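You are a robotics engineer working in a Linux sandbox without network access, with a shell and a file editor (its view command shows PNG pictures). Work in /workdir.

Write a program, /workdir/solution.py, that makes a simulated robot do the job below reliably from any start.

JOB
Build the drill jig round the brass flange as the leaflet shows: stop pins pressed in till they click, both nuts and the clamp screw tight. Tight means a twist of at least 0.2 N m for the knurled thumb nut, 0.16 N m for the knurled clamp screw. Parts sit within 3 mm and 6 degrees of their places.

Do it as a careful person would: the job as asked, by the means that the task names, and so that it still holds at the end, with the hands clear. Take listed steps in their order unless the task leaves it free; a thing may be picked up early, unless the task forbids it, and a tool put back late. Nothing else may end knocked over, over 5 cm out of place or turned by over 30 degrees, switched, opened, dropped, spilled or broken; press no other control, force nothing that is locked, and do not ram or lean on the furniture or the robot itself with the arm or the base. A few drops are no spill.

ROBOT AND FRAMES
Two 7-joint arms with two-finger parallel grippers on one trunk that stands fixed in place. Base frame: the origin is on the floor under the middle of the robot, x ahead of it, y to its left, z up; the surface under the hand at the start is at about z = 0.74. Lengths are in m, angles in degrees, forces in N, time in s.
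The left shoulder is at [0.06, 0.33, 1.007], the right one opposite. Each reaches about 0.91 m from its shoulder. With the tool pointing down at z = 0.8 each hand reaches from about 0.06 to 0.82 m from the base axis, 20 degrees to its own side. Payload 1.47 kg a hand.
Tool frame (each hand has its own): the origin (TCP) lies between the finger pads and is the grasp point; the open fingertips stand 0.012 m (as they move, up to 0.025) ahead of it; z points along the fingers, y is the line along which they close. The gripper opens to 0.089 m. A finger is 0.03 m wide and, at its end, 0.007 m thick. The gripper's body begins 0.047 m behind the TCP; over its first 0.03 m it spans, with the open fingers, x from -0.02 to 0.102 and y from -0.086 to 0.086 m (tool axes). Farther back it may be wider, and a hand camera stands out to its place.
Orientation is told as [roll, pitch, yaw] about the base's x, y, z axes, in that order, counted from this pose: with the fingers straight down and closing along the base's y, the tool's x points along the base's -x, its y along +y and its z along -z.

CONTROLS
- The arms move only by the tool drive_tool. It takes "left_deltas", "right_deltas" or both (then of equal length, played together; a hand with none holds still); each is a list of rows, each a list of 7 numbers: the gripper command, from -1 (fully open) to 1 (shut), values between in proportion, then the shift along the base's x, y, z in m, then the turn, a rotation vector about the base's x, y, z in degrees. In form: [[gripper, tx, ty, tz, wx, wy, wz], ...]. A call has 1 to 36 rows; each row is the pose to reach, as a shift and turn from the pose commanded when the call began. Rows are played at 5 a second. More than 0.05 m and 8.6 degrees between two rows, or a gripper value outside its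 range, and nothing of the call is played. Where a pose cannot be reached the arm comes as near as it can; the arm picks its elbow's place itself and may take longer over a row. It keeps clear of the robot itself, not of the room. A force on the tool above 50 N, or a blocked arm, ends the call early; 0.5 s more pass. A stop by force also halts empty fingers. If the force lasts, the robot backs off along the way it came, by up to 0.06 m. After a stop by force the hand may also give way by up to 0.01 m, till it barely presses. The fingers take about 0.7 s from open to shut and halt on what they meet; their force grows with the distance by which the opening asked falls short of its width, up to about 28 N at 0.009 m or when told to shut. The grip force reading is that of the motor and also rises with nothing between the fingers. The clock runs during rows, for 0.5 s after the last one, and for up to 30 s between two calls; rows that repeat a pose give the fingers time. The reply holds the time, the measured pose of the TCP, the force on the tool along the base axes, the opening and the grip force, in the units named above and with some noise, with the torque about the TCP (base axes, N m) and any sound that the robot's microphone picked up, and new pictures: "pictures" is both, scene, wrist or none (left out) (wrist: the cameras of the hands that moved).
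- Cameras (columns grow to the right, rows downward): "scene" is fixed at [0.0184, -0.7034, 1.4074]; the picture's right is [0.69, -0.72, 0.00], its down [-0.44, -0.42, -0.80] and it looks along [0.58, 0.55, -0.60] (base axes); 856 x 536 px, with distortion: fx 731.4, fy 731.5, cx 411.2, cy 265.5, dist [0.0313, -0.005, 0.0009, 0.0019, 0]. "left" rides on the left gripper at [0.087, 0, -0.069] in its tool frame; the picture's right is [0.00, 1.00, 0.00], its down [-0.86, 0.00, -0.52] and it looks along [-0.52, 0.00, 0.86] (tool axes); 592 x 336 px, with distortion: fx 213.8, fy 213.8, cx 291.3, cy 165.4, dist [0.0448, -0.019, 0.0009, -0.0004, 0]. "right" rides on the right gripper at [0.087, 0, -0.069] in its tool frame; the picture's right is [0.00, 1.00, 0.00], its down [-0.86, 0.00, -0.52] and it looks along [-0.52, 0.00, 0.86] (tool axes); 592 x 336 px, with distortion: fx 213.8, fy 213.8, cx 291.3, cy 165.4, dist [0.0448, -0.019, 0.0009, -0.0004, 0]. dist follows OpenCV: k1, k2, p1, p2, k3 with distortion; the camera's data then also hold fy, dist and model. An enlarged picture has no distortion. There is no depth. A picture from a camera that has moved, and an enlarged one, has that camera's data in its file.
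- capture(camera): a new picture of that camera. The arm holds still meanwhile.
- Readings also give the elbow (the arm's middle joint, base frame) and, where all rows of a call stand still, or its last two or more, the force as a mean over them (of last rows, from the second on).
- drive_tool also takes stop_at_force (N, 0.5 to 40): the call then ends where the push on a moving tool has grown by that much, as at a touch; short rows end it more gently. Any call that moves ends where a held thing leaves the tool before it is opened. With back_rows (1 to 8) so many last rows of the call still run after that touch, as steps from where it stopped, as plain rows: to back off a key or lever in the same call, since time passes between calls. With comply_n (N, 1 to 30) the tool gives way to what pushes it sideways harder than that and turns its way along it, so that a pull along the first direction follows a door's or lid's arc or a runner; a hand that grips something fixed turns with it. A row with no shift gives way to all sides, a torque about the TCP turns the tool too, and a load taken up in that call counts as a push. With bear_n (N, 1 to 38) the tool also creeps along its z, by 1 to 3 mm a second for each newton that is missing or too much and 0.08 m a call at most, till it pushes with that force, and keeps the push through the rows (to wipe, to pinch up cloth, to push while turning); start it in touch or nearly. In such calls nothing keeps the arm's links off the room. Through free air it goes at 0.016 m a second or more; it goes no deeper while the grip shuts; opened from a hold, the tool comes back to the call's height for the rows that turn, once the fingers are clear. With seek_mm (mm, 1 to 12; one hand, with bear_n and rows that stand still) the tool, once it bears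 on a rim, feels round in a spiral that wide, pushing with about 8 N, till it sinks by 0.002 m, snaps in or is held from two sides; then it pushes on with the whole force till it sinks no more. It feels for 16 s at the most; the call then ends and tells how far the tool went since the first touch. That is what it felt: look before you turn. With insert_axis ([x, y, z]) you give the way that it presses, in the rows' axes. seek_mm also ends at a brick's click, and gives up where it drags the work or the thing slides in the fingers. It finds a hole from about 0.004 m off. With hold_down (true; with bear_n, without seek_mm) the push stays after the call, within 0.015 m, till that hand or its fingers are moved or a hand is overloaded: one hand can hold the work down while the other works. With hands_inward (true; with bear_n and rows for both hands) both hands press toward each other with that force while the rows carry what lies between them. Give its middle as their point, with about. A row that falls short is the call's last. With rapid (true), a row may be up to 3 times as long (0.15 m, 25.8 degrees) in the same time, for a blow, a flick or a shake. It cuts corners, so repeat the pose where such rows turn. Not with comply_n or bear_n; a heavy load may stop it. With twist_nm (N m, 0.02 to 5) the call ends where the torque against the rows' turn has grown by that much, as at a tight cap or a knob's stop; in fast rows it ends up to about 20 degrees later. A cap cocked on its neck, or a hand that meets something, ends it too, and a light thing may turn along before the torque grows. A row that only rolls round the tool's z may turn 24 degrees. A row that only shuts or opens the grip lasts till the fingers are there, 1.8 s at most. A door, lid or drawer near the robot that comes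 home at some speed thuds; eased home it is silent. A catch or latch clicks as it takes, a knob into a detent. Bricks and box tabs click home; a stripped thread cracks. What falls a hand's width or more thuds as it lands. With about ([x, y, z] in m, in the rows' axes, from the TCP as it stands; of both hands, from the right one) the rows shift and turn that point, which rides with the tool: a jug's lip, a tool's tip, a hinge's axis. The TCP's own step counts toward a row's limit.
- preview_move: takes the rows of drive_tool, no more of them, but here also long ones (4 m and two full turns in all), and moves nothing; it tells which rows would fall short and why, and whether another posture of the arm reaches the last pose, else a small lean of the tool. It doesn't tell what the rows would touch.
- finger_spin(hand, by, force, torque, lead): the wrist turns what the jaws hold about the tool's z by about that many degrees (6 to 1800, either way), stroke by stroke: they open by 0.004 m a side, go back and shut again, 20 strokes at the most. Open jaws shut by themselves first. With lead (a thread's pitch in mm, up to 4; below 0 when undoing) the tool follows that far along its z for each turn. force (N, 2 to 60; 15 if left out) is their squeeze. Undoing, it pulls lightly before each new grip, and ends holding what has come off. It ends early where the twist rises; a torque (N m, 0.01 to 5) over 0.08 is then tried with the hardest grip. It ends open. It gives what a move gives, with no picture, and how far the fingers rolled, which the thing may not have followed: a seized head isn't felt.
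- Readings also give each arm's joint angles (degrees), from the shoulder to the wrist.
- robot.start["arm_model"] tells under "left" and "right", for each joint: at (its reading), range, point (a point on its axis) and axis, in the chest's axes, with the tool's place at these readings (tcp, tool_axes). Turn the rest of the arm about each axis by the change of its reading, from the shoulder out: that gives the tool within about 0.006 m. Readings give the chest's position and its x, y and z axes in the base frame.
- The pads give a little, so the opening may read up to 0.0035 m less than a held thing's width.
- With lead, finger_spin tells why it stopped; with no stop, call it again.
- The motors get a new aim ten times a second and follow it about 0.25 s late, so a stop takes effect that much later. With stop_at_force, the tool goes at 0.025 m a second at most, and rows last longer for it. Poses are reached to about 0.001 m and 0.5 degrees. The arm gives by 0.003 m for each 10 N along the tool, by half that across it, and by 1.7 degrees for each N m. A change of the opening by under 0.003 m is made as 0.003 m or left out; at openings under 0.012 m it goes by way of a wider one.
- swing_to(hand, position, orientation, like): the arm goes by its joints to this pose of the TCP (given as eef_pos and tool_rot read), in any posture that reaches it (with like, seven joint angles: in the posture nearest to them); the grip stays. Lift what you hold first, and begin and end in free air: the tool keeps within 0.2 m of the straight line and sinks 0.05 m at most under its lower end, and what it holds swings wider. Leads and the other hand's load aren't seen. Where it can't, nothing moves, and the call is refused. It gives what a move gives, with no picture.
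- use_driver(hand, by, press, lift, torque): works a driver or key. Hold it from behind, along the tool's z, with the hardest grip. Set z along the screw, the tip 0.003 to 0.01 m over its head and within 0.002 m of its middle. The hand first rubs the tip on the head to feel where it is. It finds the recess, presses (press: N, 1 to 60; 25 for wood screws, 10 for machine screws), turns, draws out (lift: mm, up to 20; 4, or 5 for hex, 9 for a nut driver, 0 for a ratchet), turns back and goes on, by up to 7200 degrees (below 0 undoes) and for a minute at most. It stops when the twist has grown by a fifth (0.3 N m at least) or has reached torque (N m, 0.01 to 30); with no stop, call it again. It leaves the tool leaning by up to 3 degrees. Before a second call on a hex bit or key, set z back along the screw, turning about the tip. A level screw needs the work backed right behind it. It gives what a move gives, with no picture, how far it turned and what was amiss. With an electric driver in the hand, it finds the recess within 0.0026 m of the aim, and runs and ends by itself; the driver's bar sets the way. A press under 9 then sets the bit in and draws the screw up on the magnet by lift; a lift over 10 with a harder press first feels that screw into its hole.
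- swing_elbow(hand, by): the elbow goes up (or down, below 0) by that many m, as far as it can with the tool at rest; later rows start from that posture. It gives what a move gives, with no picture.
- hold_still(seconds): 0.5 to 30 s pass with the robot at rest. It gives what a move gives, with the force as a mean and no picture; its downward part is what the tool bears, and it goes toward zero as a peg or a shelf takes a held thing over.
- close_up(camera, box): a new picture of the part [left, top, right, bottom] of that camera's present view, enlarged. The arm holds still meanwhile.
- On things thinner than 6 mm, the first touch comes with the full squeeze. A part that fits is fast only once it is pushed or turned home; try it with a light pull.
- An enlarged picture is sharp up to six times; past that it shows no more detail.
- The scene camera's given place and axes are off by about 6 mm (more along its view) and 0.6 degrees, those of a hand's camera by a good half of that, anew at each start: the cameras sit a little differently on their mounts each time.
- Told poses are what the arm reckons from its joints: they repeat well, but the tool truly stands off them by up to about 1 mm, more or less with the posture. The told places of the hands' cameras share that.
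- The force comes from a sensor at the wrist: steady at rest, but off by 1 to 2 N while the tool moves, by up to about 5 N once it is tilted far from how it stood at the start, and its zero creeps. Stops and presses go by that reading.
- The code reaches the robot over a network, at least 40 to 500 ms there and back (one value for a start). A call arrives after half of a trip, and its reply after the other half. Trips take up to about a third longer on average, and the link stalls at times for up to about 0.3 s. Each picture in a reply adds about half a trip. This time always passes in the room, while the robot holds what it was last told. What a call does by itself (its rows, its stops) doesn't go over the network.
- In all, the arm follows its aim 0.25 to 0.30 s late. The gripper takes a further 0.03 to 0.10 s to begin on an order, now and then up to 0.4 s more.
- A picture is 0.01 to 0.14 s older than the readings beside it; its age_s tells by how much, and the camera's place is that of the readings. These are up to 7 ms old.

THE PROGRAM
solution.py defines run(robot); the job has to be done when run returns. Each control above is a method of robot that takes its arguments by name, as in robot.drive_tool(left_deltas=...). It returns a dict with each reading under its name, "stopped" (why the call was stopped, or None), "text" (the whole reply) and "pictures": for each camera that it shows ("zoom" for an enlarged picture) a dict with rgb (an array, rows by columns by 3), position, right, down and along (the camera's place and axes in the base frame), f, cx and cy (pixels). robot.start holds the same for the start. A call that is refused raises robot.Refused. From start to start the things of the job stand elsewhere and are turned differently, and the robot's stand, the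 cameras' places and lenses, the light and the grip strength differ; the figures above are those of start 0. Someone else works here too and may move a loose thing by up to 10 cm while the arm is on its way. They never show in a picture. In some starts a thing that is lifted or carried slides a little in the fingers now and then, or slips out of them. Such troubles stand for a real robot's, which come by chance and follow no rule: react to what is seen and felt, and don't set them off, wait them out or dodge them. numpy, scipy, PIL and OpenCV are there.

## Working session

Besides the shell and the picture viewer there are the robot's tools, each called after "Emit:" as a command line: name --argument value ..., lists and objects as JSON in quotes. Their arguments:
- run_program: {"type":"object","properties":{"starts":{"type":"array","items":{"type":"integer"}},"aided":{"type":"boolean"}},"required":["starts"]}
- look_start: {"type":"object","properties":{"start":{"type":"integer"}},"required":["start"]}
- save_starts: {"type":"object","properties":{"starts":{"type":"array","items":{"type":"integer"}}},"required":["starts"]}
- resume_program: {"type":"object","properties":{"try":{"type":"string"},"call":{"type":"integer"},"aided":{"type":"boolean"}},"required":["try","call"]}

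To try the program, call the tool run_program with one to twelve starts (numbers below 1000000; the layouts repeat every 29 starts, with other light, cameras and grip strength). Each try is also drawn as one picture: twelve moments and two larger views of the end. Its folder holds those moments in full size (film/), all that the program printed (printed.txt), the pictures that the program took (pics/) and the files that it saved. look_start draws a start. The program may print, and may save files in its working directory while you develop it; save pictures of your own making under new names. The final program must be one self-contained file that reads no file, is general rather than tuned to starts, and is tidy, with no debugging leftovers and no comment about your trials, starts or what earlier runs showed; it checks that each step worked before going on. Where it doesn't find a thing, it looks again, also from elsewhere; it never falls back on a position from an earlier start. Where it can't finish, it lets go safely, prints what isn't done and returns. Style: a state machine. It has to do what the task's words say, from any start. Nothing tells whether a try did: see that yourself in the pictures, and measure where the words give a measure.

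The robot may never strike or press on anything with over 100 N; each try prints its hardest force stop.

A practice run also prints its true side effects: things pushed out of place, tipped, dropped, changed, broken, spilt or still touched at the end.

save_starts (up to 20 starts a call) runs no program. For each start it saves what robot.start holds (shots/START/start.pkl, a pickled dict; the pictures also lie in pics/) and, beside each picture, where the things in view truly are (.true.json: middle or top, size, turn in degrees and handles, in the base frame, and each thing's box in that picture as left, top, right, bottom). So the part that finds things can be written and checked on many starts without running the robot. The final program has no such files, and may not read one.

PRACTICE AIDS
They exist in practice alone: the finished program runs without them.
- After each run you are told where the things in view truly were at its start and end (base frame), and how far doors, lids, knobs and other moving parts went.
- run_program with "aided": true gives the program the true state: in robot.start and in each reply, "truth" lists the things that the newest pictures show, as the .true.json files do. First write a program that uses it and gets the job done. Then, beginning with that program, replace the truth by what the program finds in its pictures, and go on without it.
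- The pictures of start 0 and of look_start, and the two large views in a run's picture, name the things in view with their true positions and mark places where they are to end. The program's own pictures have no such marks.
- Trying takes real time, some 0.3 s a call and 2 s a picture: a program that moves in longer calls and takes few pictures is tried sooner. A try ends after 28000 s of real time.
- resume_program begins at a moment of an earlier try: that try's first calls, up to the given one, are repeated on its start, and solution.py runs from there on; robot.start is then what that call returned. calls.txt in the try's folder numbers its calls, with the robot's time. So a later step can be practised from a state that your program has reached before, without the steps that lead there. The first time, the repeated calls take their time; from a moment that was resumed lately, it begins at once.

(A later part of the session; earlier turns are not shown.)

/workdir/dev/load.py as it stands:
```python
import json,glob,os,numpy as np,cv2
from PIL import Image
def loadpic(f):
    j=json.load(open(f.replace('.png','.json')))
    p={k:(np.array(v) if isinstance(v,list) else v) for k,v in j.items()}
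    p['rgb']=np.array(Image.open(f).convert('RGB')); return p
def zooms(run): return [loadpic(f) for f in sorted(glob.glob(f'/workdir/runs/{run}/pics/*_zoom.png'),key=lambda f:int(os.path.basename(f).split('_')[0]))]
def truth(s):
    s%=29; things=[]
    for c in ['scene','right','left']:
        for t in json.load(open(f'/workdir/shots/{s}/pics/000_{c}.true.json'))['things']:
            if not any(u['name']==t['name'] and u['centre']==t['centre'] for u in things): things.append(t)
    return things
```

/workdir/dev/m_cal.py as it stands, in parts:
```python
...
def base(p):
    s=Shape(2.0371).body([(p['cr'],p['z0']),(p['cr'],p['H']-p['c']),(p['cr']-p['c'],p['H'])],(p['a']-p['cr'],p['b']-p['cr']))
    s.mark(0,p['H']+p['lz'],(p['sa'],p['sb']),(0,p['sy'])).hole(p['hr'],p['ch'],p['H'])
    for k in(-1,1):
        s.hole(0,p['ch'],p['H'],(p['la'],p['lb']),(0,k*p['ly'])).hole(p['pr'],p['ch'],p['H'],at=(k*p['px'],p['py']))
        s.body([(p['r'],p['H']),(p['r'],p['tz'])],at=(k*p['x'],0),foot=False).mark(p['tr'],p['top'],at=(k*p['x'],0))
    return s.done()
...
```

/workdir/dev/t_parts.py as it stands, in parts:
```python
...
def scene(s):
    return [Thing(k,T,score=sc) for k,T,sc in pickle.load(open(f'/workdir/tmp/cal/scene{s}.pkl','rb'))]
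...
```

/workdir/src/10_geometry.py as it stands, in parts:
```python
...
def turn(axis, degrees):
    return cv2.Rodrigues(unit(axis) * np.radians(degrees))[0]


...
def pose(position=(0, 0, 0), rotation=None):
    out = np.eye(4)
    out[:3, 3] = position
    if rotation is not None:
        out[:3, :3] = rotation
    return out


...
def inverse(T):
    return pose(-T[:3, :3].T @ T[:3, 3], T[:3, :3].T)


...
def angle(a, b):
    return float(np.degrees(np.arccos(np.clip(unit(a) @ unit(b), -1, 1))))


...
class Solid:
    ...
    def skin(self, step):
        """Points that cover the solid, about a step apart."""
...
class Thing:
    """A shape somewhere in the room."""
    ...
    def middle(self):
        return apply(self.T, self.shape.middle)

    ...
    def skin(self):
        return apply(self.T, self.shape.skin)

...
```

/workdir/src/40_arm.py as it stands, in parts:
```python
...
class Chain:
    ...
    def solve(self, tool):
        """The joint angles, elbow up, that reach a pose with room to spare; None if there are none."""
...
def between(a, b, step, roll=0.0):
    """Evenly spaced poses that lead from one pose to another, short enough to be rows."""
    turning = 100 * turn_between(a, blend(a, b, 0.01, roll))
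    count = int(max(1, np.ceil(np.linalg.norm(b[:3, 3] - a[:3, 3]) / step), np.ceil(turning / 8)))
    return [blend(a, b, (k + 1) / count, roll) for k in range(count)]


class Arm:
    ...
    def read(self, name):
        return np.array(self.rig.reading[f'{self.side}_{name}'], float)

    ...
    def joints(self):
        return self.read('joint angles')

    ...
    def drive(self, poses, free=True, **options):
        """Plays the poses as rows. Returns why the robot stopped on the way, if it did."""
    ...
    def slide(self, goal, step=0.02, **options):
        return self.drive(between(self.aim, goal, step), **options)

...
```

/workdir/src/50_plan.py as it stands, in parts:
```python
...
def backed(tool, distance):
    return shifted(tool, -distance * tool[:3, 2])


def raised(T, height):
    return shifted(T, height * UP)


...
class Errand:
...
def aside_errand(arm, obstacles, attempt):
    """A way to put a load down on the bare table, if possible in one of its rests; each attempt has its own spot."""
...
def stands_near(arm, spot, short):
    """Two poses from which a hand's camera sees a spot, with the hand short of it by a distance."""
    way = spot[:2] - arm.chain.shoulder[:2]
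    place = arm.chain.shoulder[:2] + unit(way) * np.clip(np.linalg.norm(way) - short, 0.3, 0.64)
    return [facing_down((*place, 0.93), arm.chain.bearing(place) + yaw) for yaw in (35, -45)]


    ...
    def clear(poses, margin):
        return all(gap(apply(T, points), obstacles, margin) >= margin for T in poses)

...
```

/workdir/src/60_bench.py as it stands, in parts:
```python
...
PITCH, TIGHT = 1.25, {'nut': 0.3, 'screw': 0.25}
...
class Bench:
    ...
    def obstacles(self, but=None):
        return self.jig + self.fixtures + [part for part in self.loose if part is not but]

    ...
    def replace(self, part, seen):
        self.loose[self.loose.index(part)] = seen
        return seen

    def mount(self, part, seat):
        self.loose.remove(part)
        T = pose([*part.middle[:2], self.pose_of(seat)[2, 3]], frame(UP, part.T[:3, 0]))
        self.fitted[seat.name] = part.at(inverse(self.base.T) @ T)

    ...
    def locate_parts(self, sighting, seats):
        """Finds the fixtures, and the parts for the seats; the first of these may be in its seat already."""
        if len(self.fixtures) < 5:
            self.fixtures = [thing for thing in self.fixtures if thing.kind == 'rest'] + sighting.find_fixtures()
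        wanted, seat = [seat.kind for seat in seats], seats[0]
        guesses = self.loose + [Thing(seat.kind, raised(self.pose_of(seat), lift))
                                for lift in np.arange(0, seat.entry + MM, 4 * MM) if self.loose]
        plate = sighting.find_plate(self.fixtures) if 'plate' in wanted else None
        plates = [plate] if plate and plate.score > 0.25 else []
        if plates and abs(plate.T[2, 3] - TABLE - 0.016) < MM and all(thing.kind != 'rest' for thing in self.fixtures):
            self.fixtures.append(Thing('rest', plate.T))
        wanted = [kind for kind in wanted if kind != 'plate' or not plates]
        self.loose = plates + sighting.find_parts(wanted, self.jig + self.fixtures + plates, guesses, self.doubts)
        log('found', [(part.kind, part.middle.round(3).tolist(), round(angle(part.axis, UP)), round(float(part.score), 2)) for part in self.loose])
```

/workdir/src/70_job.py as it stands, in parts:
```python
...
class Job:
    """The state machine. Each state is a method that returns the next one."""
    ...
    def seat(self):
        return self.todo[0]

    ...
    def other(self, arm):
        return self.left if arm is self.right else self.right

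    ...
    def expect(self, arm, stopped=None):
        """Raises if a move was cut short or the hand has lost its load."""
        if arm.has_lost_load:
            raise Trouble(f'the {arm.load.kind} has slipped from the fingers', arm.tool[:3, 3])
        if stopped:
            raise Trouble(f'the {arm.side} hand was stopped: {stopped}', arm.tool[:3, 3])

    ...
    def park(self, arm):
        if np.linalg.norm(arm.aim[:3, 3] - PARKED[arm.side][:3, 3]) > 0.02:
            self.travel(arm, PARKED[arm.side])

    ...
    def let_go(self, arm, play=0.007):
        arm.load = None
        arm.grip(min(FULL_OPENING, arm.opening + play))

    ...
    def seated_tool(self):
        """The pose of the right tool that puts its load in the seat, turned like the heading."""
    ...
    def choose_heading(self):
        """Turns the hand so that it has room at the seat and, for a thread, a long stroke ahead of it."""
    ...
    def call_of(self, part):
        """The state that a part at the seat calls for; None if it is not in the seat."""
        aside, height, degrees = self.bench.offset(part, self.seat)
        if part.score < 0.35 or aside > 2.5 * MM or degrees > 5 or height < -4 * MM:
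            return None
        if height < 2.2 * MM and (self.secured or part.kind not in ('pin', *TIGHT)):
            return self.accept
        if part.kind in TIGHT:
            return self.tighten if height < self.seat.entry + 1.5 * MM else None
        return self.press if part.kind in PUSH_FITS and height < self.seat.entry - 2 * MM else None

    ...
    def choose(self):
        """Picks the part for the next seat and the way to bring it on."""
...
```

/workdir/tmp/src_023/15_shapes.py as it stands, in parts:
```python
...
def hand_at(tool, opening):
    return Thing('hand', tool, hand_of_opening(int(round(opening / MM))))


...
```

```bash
        self.placed = next((part for part in parts if self.call_of(part)), None)
        if self.placed:
            return self.revisit
        for planner in (direct_errand, giving_errand, relay_errand):
            errands = [(planner(self.rig, part, self.bench.obstacles(part)), part) for part in parts]
            errands = [entry for entry in errands if entry[0]]
            if errands:
                self.errand, self.wanted = min(errands, key=lambda entry: entry[0].cost)
                log(planner.__name__, self.errand.arm.side, round(self.errand.cost, 1), self.wanted.middle, round(angle(self.errand.part.axis, UP)))
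                return self.fetch
        self.bench.doubts += [part.middle for part in parts]
        raise Trouble(f'no {self.seat.kind} is to be had', parts[0].middle if parts else None)

    # ------------------------------------------------------------ states: carrying

    def fetch(self):
        """Goes to the part, makes sure of its place, takes it and lifts it."""
        arm, part, grip = self.errand.arm, self.errand.part, self.errand.grip
        others, standoff = self.bench.obstacles(self.wanted), backed(part.T @ grip.T, STANDOFF)
        wide = min(FULL_OPENING, grip.width + 0.04)
        self.park(self.other(arm))
        self.travel(arm, standoff, wide if gap(hand_at(standoff, wide).skin, others, 0.004) > 0.003 else grip.opening)
        view = arm.zoom(part.skin, 0.012)
        at_rest = turn_between(part.T, resting(part, (0, 0), TABLE, 0).T) < 0.5
        belief = leeway((4, 4, 0.4), (0.7, 0.7, 8)) if at_rest else leeway((3, 3, 1), (3, 3, 5))
        guesses = [shifted(part.T, (x * MM, y * MM, 0)) for x, y in itertools.product((-8, -4, 0, 4, 8), repeat=2)]
        seen = best_fit(part, [view], belief, guesses, belief, others)
        log('part', at_rest, departure(seen.T, part.T, seen.shape), seen.score, view=view, things=[seen])
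        doubted = any(np.linalg.norm(part.middle - spot) < 0.015 for spot in self.bench.doubts)
        if seen.score < (0.38 if doubted else 0.5):
            self.bench.doubts.append(part.middle)
            raise Trouble(f'the {part.kind} is not where it was', part.middle)
        self.wanted = self.bench.replace(self.wanted, seen)
        if np.linalg.norm(seen.middle - part.middle) > 0.003 and not trial(arm, seen, grip, others):
            self.note_setback(f'the {part.kind} needs another grip')
            return self.choose
        self.take(arm, seen, grip, view, belief, others)
        self.bench.loose.remove(seen)
        self.expect(arm, arm.slide(raised(arm.aim, 0.025), 0.005, stop_at_force=14))
        return self.set_down if self.errand.spot is not None else self.hand_over if self.errand.taking else self.bring

    def set_down(self):
        """Puts a load on a free spot of the table."""
        arm, spot = self.errand.arm, self.errand.spot
        self.travel(arm, raised(spot @ inverse(arm.load.T), 0.045))
        self.look_at_load(arm, arm.zoom(arm.held.skin, 0.012))
        tool = spot @ inverse(arm.load.T)
        if turn_between(arm.aim, tool) > 2 and gap(hand_at(tool, arm.opening).skin, [], 0.001) < 0:
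            tool = raised(arm.aim, TABLE - arm.held.skin[:, 2].min())
        self.expect(arm, arm.slide(raised(tool, 0.035)))
        if all(self.lower(arm, tool, force) > 0.007 for force in (2.5, 4)):
            raise Trouble('something is in the way on the table', spot[:3, 3])
        self.bench.loose.append(resting(arm.held, arm.held.middle[:2], TABLE, 0))
        self.let_go(arm, 0.012)
        self.setbacks += 1
        self.expect(arm, arm.slide(backed(arm.aim, 0.04)))
        return self.choose

    def hand_over(self):
        """Passes the part from the left hand to the right one, which takes it from its top."""
        giver, taker, grip = self.left, self.right, self.errand.taking
        self.travel(giver, self.errand.meeting @ inverse(giver.load.T))
        self.travel(taker, backed(giver.held.T @ grip.T, STANDOFF), min(FULL_OPENING, grip.width + 0.03))
        self.expect(giver)
        view = taker.zoom(giver.held.skin, 0.014)
        seen = best_fit(giver.held, [view], leeway(2, 3), slid_poses(giver)[1], leeway(2, 6), [giver.hand])
        log('given', departure(seen.T, giver.held.T, seen.shape), seen.score, view=view, things=[seen])
        if seen.score < 0.45:
            raise Trouble(f'the {seen.kind} does not sit in the left hand as it should')
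        self.take(taker, seen, grip, view, leeway(2, 2), [giver.hand])
        self.let_go(giver, 0.012)
        self.expect(giver, giver.slide(backed(giver.aim, 0.07)))
        self.park(giver)
        self.expect(taker)
        return self.bring

    def bring(self):
        """Lines the part up over its seat: first from above the studs, then close to it till nothing changes."""
        arm = self.right
        self.choose_heading()
        tool = self.seated_tool()
        self.travel(arm, raised(tool, max(self.seat.entry + 0.025, TABLE + 0.09 - self.seat_pose[2, 3])))
        for _ in range(4):
            before, held = arm.load.T, arm.held
            views = [arm.zoom(np.vstack([held.skin, self.seat_pose[:3, 3] + self.seat.entry * UP]), 0.01)]
            if not self.look_at_load(arm, views[0]):
                raise Trouble(f'the {held.kind} does not sit in the hand as it should')
            self.bench.measure_jig(views + [arm.zoom(self.bench.base.skin)], self.seat, [arm.held])
            if turn_between(before, arm.load.T) > 7:
                return self.try_again(f'the {held.kind} has turned in the fingers')
            tool = raised(self.seated_tool(), self.seat.entry + 0.006)
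            if np.linalg.norm(tool[:3, 3] - arm.aim[:3, 3]) < 0.002 and turn_between(arm.aim, tool) < 2.5:
                break
            over = raised(tool, max(0.0, arm.aim[2, 3] - tool[2, 3]))
            self.expect(arm, arm.drive(between(arm.aim, over, 0.008) + between(over, tool, 0.012) + [tool]))
        return self.insert

    def try_again(self, reason):
        """Lifts the part clear for another go at its seat; every third setback has it put down and taken anew."""
        if self.setbacks % 3 == 2:
            raise Trouble(reason, self.seat_pose[:3, 3])
        self.note_setback(reason)
        arm = self.right
        clear = self.seat_pose[2, 3] + self.seat.entry + 0.015 - arm.held.T[2, 3]
        self.expect(arm, arm.slide(raised(arm.aim, max(clear, 0.003)), 0.005, stop_at_force=14))
        return self.bring

    # ------------------------------------------------------------ states: fitting

    def insert(self):
        """Lowers the part into its seat, feeling round where it catches and pushing where it sits tight."""
        arm, seat, tool = self.right, self.seat, self.seated_tool()
        place, engaged = tool[:3, 3], seat.entry - 0.0025
        self.expect(arm, arm.drive(between(arm.aim, raised(tool, seat.entry + 0.002), 0.002)))
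        self.tare, clicks = arm.force, self.rig.clicks
        if seat.kind in TIGHT:
            return self.start_thread
        far_enough = {'pin': 0.006, 'washer': 0.002}.get(seat.kind, 0.0012)
        for attempt in range(4):
            height = self.lower(arm, tool, 3)
            log('down', height, arm.force - self.tare, arm.tool[:3, 3] - place)
            if height < (engaged if seat.kind == 'pin' and attempt else far_enough):
                break
            self.push(place, 5, circle=(0.0012 if height < engaged else 0.0016) + 0.0004 * attempt)
            self.ease_off(place if arm.tool[2, 3] - place[2] > height - 0.001 else arm.tool[:3, 3])
        if 0.002 < arm.tool[2, 3] - place[2] < engaged:
            for force in (7, 13, 15):
                self.push(place, force)
            self.ease_off(arm.tool[:3, 3])
        if arm.tool[2, 3] - place[2] > (engaged if seat.kind in PUSH_FITS else 0.0026):
            return self.try_again(f'the {seat.kind} would not go in')
        self.secured = self.rig.clicks > clicks
        self.leave_in_seat()
        return self.check

    def press(self):
        """Presses the part home with the shut fingertips."""
        arm, clicks = self.right, self.rig.clicks
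        top = self.seat_pose[:3, 3] + self.placed.shape.high[2] * UP
        tool = pose(top + fingertip(0) * UP, frame(-UP, arm.aim[:3, 0]))
        place, height = tool[:3, 3], max(0.0, self.bench.offset(self.placed, self.seat)[1])
        arm.grip(SHUT)
        self.expect(arm, arm.drive(between(arm.aim, raised(tool, height + 0.007), 0.015) + [raised(tool, height + 0.005)]))
        self.tare = arm.force
        arm.slide(raised(tool, -0.002), 0.0015, stop_at_force=2.5, free=False)
        for step in range(9):
            if self.rig.clicks > clicks or arm.tool[2, 3] - place[2] < (-0.003 if self.seat.kind == 'pin' else 0.0005):
                break
            self.push(place, 42, circle=0.0006 * (step > 6))
        height, force = arm.tool[2, 3] - place[2], (arm.force - self.tare)[2]
        self.secured = self.rig.clicks > clicks or (abs(height) < 0.0012 and force > 30)
        self.ease_off(place)
        self.placed = self.bench.replace(self.placed, self.placed.at(raised(self.seat_pose, max(height, 0.0))))
        self.setbacks += 1
        return self.check

    def start_thread(self):
        """Sets a nut or the screw on its thread, turns it on under a light push and tries it with a pull."""
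        arm, tool = self.right, self.seated_tool()
        arm.drive(between(arm.aim, tool, 0.001), stop_at_force=2.5, free=False)
        log('touch', arm.tool[:3, 3] - tool[:3, 3], arm.force - self.tare)
        for attempt in range(3):
            self.push(tool[:3, 3], 3, circle=0.0008 + 0.0007 * attempt)
            if arm.tool[2, 3] - tool[2, 3] < 0.0085:
                break
        else:
            return self.try_again(f'the {self.seat.kind} has not met its thread')
        axis, start = arm.held.middle, arm.aim
        rows = [nudged(start, [0, 0, -PITCH * MM * degrees / 360, 0, 0, -np.radians(degrees)], axis)
                for degrees in np.arange(0, 155 - arm.joints[6], 20)]
        self.expect(arm, arm.drive(rows, free=False))
        log('turned', arm.joints[6], arm.tool[:3, 3] - tool[:3, 3], arm.force - self.tare, arm.read('moment'))
        here = arm.aim
        if not arm.slide(raised(here, 0.008), 0.001, stop_at_force=5, free=False):
            return self.try_again(f'the {self.seat.kind} has not caught its thread')
        self.expect(arm)
        arm.slide(raised(here, 0.001), 0.002, free=False)
        self.leave_in_seat(0.008)
        return self.tighten

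    def tighten(self):
        """Spins a nut or the screw down with the fingers till the twist rises to its torque."""
        arm, grip = self.right, fitting_grips(self.seat.kind)[0]
        self.bench.measure_jig([arm.zoom(self.bench.base.skin)], self.seat, [self.placed])
        tool = pose([*self.seat_pose[:2, 3], self.placed.T[2, 3] + grip.T[2, 3]], frame(-UP, arm.aim[:3, 0]))
        arm.asked = grip.width + 0.008
        self.expect(arm, arm.drive(between(arm.aim, tool, 0.005) + [tool], stop_at_force=6))
        self.setbacks += 1
        for _ in range(4):
            reply = self.rig.call('finger_spin', hand='right', by=1800, lead=PITCH, torque=TIGHT[self.seat.kind])
            arm.forget_aim()
            arm.asked, height = arm.opening, arm.tool[2, 3] - grip.T[2, 3] - self.seat_pose[2, 3]
            log('spun', reply['fingers rolled'], reply['stopped'], height)
            if reply['stopped'] or height < -0.002:
                break
        self.secured = 'torque asked for' in (reply['stopped'] or '')
        self.placed = self.bench.replace(self.placed, self.placed.at(raised(self.seat_pose, max(height, 0.0))))
        return self.check

    def revisit(self):
        """Brings the hand over a part that has been found in its seat."""
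        errand = direct_errand(self.rig, self.placed, self.bench.obstacles(self.placed))
        if not errand:
            return self.accept if self.call_of(self.placed) == self.accept else self.finish
        self.park(self.left)
        self.travel(self.right, backed(errand.part.T @ errand.grip.T, STANDOFF), errand.grip.opening)
        self.placed = self.bench.replace(self.placed, errand.part)
        return self.check

    def check(self):
        """Looks whether the part sits in its seat, from a second side if that isn't plain."""
        arm, views = self.right, []
        seat = pose(self.seat_pose[:3, 3], frame(UP, self.placed.T[:3, 0]))
        expected = self.placed.at(raised(seat, max(0.0, self.placed.T[2, 3] - seat[2, 3])))
        guesses = [raised(seat, lift) for lift in np.arange(0, self.seat.entry + MM, 3 * MM)]
        stand = raised(arm.aim, max(0.03, expected.skin[:, 2].max() + 0.065 - arm.aim[2, 3]))
        self.expect(arm, arm.slide(raised(arm.aim, 0.03), 0.008))
        arm.asked = FULL_OPENING
        for yaw in (0, 80 * np.sign(arm.joints[6])):
            stand = pose(stand[:3, 3], turn(UP, yaw) @ stand[:3, :3])
            self.expect(arm, arm.drive(between(arm.aim, stand, 0.02) + [stand] * 2))
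            views.append(arm.zoom(expected.skin, 0.02))
            belief = leeway((0.5, 0.5, 2), (1, 1, 3)) if len(views) == 1 else leeway(2, 3)
            if len(views) > 1:
                self.bench.measure_jig([arm.zoom(self.bench.base.skin)], self.seat, [expected])
            seen = best_fit(expected, views, belief, guesses, belief, self.bench.jig)
            state = self.call_of(seen)
            log('seated', np.array(self.bench.offset(seen, self.seat)) * (1000, 1000, 1), seen.score, self.secured, view=views[-1], things=[seen])
            if seen.score > 0.5 and (state == self.accept or state and not self.secured):
                break
        self.placed = self.bench.replace(self.placed, seen)
        if state is None or self.exhausted and state != self.accept:
            raise Trouble(f'the {seen.kind} is not in its seat', seen.middle)
        return state

    def accept(self):
        self.bench.mount(self.placed, self.todo.pop(0))
        self.setbacks, self.secured = 0, False
        return self.choose

    # ------------------------------------------------------------ states: setbacks and the end

    def recover(self):
        """Frees both hands. A load is put aside, so that the bench can be looked over anew."""
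        for arm in (self.left, self.right):
            if arm.has_lost_load or (arm is self.left and self.right.load and not self.right.has_lost_load):
                arm.load = None
            if arm.load and arm.tool[2, 3] < 0.95 and not self.other(arm).asked == SHUT and \
                    arm.slide(raised(arm.aim, 0.02), 0.004, stop_at_force=14):
                arm.load = None
            if not arm.load and arm.tool[2, 3] < 0.95:
                self.let_go(arm, 0.01)
                arm.slide(backed(arm.aim, 0.05), 0.01)
        for arm in (self.left, self.right):
            if arm.load:
                self.park(self.other(arm))
                self.errand = aside_errand(arm, self.bench.obstacles(), self.setbacks)
                return self.set_down
        return self.choose

    def abandon(self):
        """Lowers whatever is still held till it touches, and lets go of it."""
        for arm in (self.left, self.right):
            with contextlib.suppress(Trouble):
                if arm.load:
                    arm.slide(raised(arm.aim, TABLE - arm.held.skin[:, 2].min()), 0.005, stop_at_force=3)
                    self.let_go(arm, 0.012)
                    arm.slide(backed(arm.aim, 0.05))
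        return self.finish

    def finish(self):
        for arm in (self.left, self.right):
            with contextlib.suppress(Trouble):
                self.park(arm)
        print('Not done: ' + ', '.join(seat.name for seat in self.todo) if self.todo else 'The jig is built.')
        return None


def run(robot):
    job = Job(robot)
    state = job.prepare
    while state:
        state = job.step(state)
E
git -C /workdir status 2>/dev/null | head -1; mv src/60_job.py src/60_bench.py; cat tmp/pa.txt tmp/pb.txt
```

```text
5 ['h', 'r', 'l', 'l', 'l', 'r'] missing {} bad [('bar', [0.74, 0.129, 0.748], 2), ('spigot', [0.888, 0.088, 0.755], 3)] low [('bar', 0.54)] 33
16 ['h', 'r', 'l', 'l', 'l', 'r'] missing {} bad [] low [('pin', 0.53)] 35
24 ['l', 'h', 'r', 'l', 'l', 'r'] missing {} bad [] low [('screw', 0.53)] 57
26 ['l', 'h', 'r', 'l', 'l', 'r'] missing {'flange': 1} bad [('flange', [0.497, 0.022, 0.76], 9000), ('bush', [0.772, -0.452, 0.755], 2)] low [('spigot', 0.52), ('pad', 0.44)] 51
0 ['h', 'l', 'r', 'l', 'l', 'r'] missing {} bad [] low [] 38
2 ['l', 'h', 'r', 'l', 'l', 'r'] missing {} bad [('bush', [0.718, -0.568, 0.754], 8)] low [] 56
4 ['h', 'r', 'l', 'l', 'l', 'r'] missing {} bad [('bar', [0.61, -0.253, 0.748], 2), ('spigot', [0.447, -0.089, 0.755], 2), ('bush', [0.676, -0.468, 0.754], 2)] low [('pin', 0.55), ('screw', 0.54), ('plate', 0.45)] 54
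6 ['l', 'h', 'r', 'l', 'l', 'r'] missing {} bad [] low [] 43
13 ['h', 'r', 'l', 'l', 'l', 'r'] missing {} bad [] low [('washer', 0.53)] 46
3 ['h', 'l', 'r', 'l', 'l', 'r'] missing {} bad [] low [] 35
1 ['h', 'l', 'r', 'l', 'l', 'r'] missing {} bad [] low [] 39
7 ['h', 'r', 'l', 'l', 'l', 'r'] missing {} bad [] low [('plate', 0.51)] 44
9 ['h', 'l', 'r', 'l', 'l', 'r'] missing {} bad [] low [] 30
11 ['h', 'r', 'l', 'l', 'l', 'r'] missing {} bad [] low [] 38
15 ['h', 'l', 'r', 'l', 'l', 'r'] missing {} bad [] low [] 40
17 ['h', 'l', 'r', 'l', 'l', 'r'] missing {} bad [] low [('flange', 0.48)] 47
19 ['h', 'l', 'r', 'l', 'l', 'r'] missing {} bad [] low [] 34
21 ['h', 'l', 'r', 'l', 'l', 'r'] missing {} bad [('bar', [0.669, 0.076, 0.748], 304)] low [] 35
```

```bash
cd /workdir && python - <<'E'
def sub(f,a,b,n=1):
    s=open(f).read();assert s.count(a)>=1,(f,a);open(f,'w').write(s.replace(a,b,n))
f='src/70_job.py'
s=open(f).read();i=s.index('''        for arm in (self.left, self.right):
            if arm.has_lost_load or''');j=s.index('    def abandon')
open(f,'w').write(s[:i]+'''        for arm in (self.right, self.left):
            if arm.has_lost_load or (arm is self.left and self.right.load):
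                arm.load = None
        for arm in sorted((self.left, self.right), key=lambda arm: arm.load is not None):
            low = arm.tool[2, 3] < 0.95
            if low and (not arm.load or arm.slide(raised(arm.aim, 0.02), 0.004, stop_at_force=14)):
                self.let_go(arm, 0.01)
                arm.slide(backed(arm.aim, 0.05), 0.01)
            if arm.load:
                self.park(self.other(arm))
                self.errand = aside_errand(arm, self.bench.obstacles(), self.setbacks)
                return self.set_down
        return self.choose

'''+s[j:])
sub(f,'''        stand = raised(arm.aim, max(0.03, expected.skin[:, 2].max() + 0.065 - arm.aim[2, 3]))
        self.expect(arm, arm.slide(raised(arm.aim, 0.03), 0.008))
        arm.asked = FULL_OPENING
        for yaw in (0, 80 * np.sign(arm.joints[6])):
            stand = pose(stand[:3, 3], turn(UP, yaw) @ stand[:3, :3])
            self.expect(arm, arm.drive(between(arm.aim, stand, 0.02) + [stand] * 2))
''','''        clear = raised(arm.aim, 0.02)
        stand = raised(clear, max(0.0, max(expected.skin[:, 2].max() + 0.065, TABLE + 0.105) - clear[2, 3]))
        self.expect(arm, arm.drive(between(arm.aim, clear, 0.007) + between(clear, stand, 0.02)))
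        arm.asked = FULL_OPENING
        for yaw in (0, 80 * np.sign(arm.joints[6])):
            stand = pose(stand[:3, 3], turn(UP, yaw) @ stand[:3, :3])
            self.expect(arm, arm.drive(between(arm.aim, stand, 0.02) + [stand]))
''')
sub(f,'''        if height < 2.2 * MM and (self.secured or part.kind not in ('pin', *TIGHT)):
            return self.accept''','''        if height < 3.5 * MM if self.secured else height < 2.2 * MM and part.kind not in ('pin', *TIGHT):
            return self.accept''')
sub(f,'''            if arm.tool[2, 3] - tool[2, 3] < 0.0085:
                break
        else:
            return self.try_again''','''            if arm.tool[2, 3] - tool[2, 3] < min(0.0085, self.seat.entry - 0.0006):
                break
        if arm.tool[2, 3] - tool[2, 3] > 0.01:
            return self.try_again''')
sub(f,"np.arange(0, 155 - arm.joints[6], 20)]","np.arange(0, max(155 - arm.joints[6], 1), 8.4)]")
sub(f,'''        self.secured = self.rig.clicks > clicks
        self.leave''','''        self.secured = seat.kind == 'pin' and self.rig.clicks > clicks
        self.leave''')
sub('src/60_bench.py','''4 * MM) if self.loose]''','''4 * MM)]''')
E
cat > dev/t_seq.py <<'E'
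import lib
from lib import *
from t_parts import scene
import pickle,types
lib.log=lambda *a,**k:None
for s in map(int,sys.argv[1:]):
    t=time.time();job=Job(types.SimpleNamespace(start=pickle.load(open(f'/workdir/shots/{s}/start.pkl','rb'))));B=job.bench
    sc=scene(s);B.base=sc[0];B.fixtures=[x for x in sc if x.kind in('low tray','high tray','rack','leaflet','rest')];B.loose=[x for x in sc[1:] if x not in B.fixtures]
    job.stale=False;out=[]
    for arm in(job.left,job.right):
        for T in stands_near(arm,B.base.middle,0.12 if arm is job.left else 0.03):
            if arm.chain.solve(T) is None: out.append('NEAR?'+arm.side)
    while job.todo:
        tag=job.seat.kind[:3]+':';n=0
        try:
            while True:
                job.choose();e=job.errand;B.loose.remove(job.wanted);n+=1
                if e.spot is None or n>4: break
                tag+='r'+e.arm.side[0].upper()+'%.0f '%(e.cost-8);B.loose.append(e.part.at(e.spot))
            g=e.taking or e.grip;tag+='g%.0f'%(e.cost-3) if e.taking else 'd%.0f'%e.cost
            job.right.load=e.part.at(inverse(g.T));job.right.pinch=g;job.choose_heading()
            tool=job.seated_tool();room=gap(hand_at(raised(tool,.003),min(.089,g.width+.007)).skin,B.obstacles(),.004)/MM
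            if room<1.4: tag+='(room %.1f)'%room
            if job.seat.kind in TIGHT: tag+='j%.0f'%job.right.chain.solve(tool)[6]
        except Trouble as x:
            tag+=' !!'+str(x)+str([(p.middle.round(3).tolist(),round(angle(p.axis,UP))) for p in B.loose if p.kind==job.seat.kind])
        p=Thing(job.seat.kind,job.seat_pose);B.loose.append(p);B.mount(p,job.todo.pop(0));job.right.load=None
        if not tag.endswith((':d0',':d1')): out.append(tag)
    print(s,' | '.join(out),round(time.time()-t),flush=True)
E
sleep 200; tail -n 7 tmp/pa.txt; tail -n 4 tmp/pb.txt; cd dev; python t_show.py 26:0.497,0.022,0.06 2:0.718,-0.568 21:0.669,0.076; grep -E "bar" ../tmp/cal/parts21.log
```

```text
8 ['h', 'l', 'r', 'l', 'l', 'r'] missing {} bad [] low [('pin', 0.55)] 40
10 ['h', 'r', 'l', 'l', 'l', 'r'] missing {} bad [] low [] 43
12 ['h', 'l', 'r', 'l', 'l', 'r'] missing {} bad [] low [] 31
14 ['h', 'h', 'r', 'l', 'l', 'r'] missing {} bad [] low [] 39
18 ['h', 'l', 'r', 'l', 'l', 'r'] missing {} bad [('pillar', [0.683, -0.071, 0.778], 2), ('washer', [0.501, -0.453, 0.774], 5), ('washer', [0.501, -0.513, 0.774], 5), ('pad', [0.76, -0.318, 0.747], 3), ('bush', [0.464, -0.285, 0.754], 2), ('bush', [0.557, -0.562, 0.754], 2), ('bush', [0.451, -0.396, 0.754], 4)] low [('screw', 0.51), ('plate', 0.55)] 33
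20 ['h', 'r', 'l', 'l', 'l', 'r'] missing {} bad [] low [] 28
22 ['l', 'h', 'r', 'l', 'l', 'r'] missing {} bad [] low [] 33
23 ['l', 'h', 'r', 'l', 'l', 'r'] missing {} bad [] low [] 35
25 ['h', 'l', 'r', 'l', 'l', 'r'] missing {} bad [] low [] 30
27 ['h', 'l', 'r', 'l', 'l', 'r'] missing {} bad [('bar', [0.693, 0.059, 0.748], 2)] low [('pad', 0.55)] 31
28 ['h', 'r', 'l', 'l', 'l', 'r'] missing {} bad [] low [] 29
blob steel 399.424 [0.669 0.077 0.755] ('bar', np.float64(0.59), array([0.67 , 0.076, 0.748]))
blob steel 345.846 [ 0.757 -0.219  0.755] ('bar', np.float64(0.64), array([ 0.758, -0.219,  0.747]))
blob steel 48.306 [ 0.939 -0.022  0.755] ('bar', np.float64(0.63), array([ 0.954, -0.03 ,  0.746]))
```

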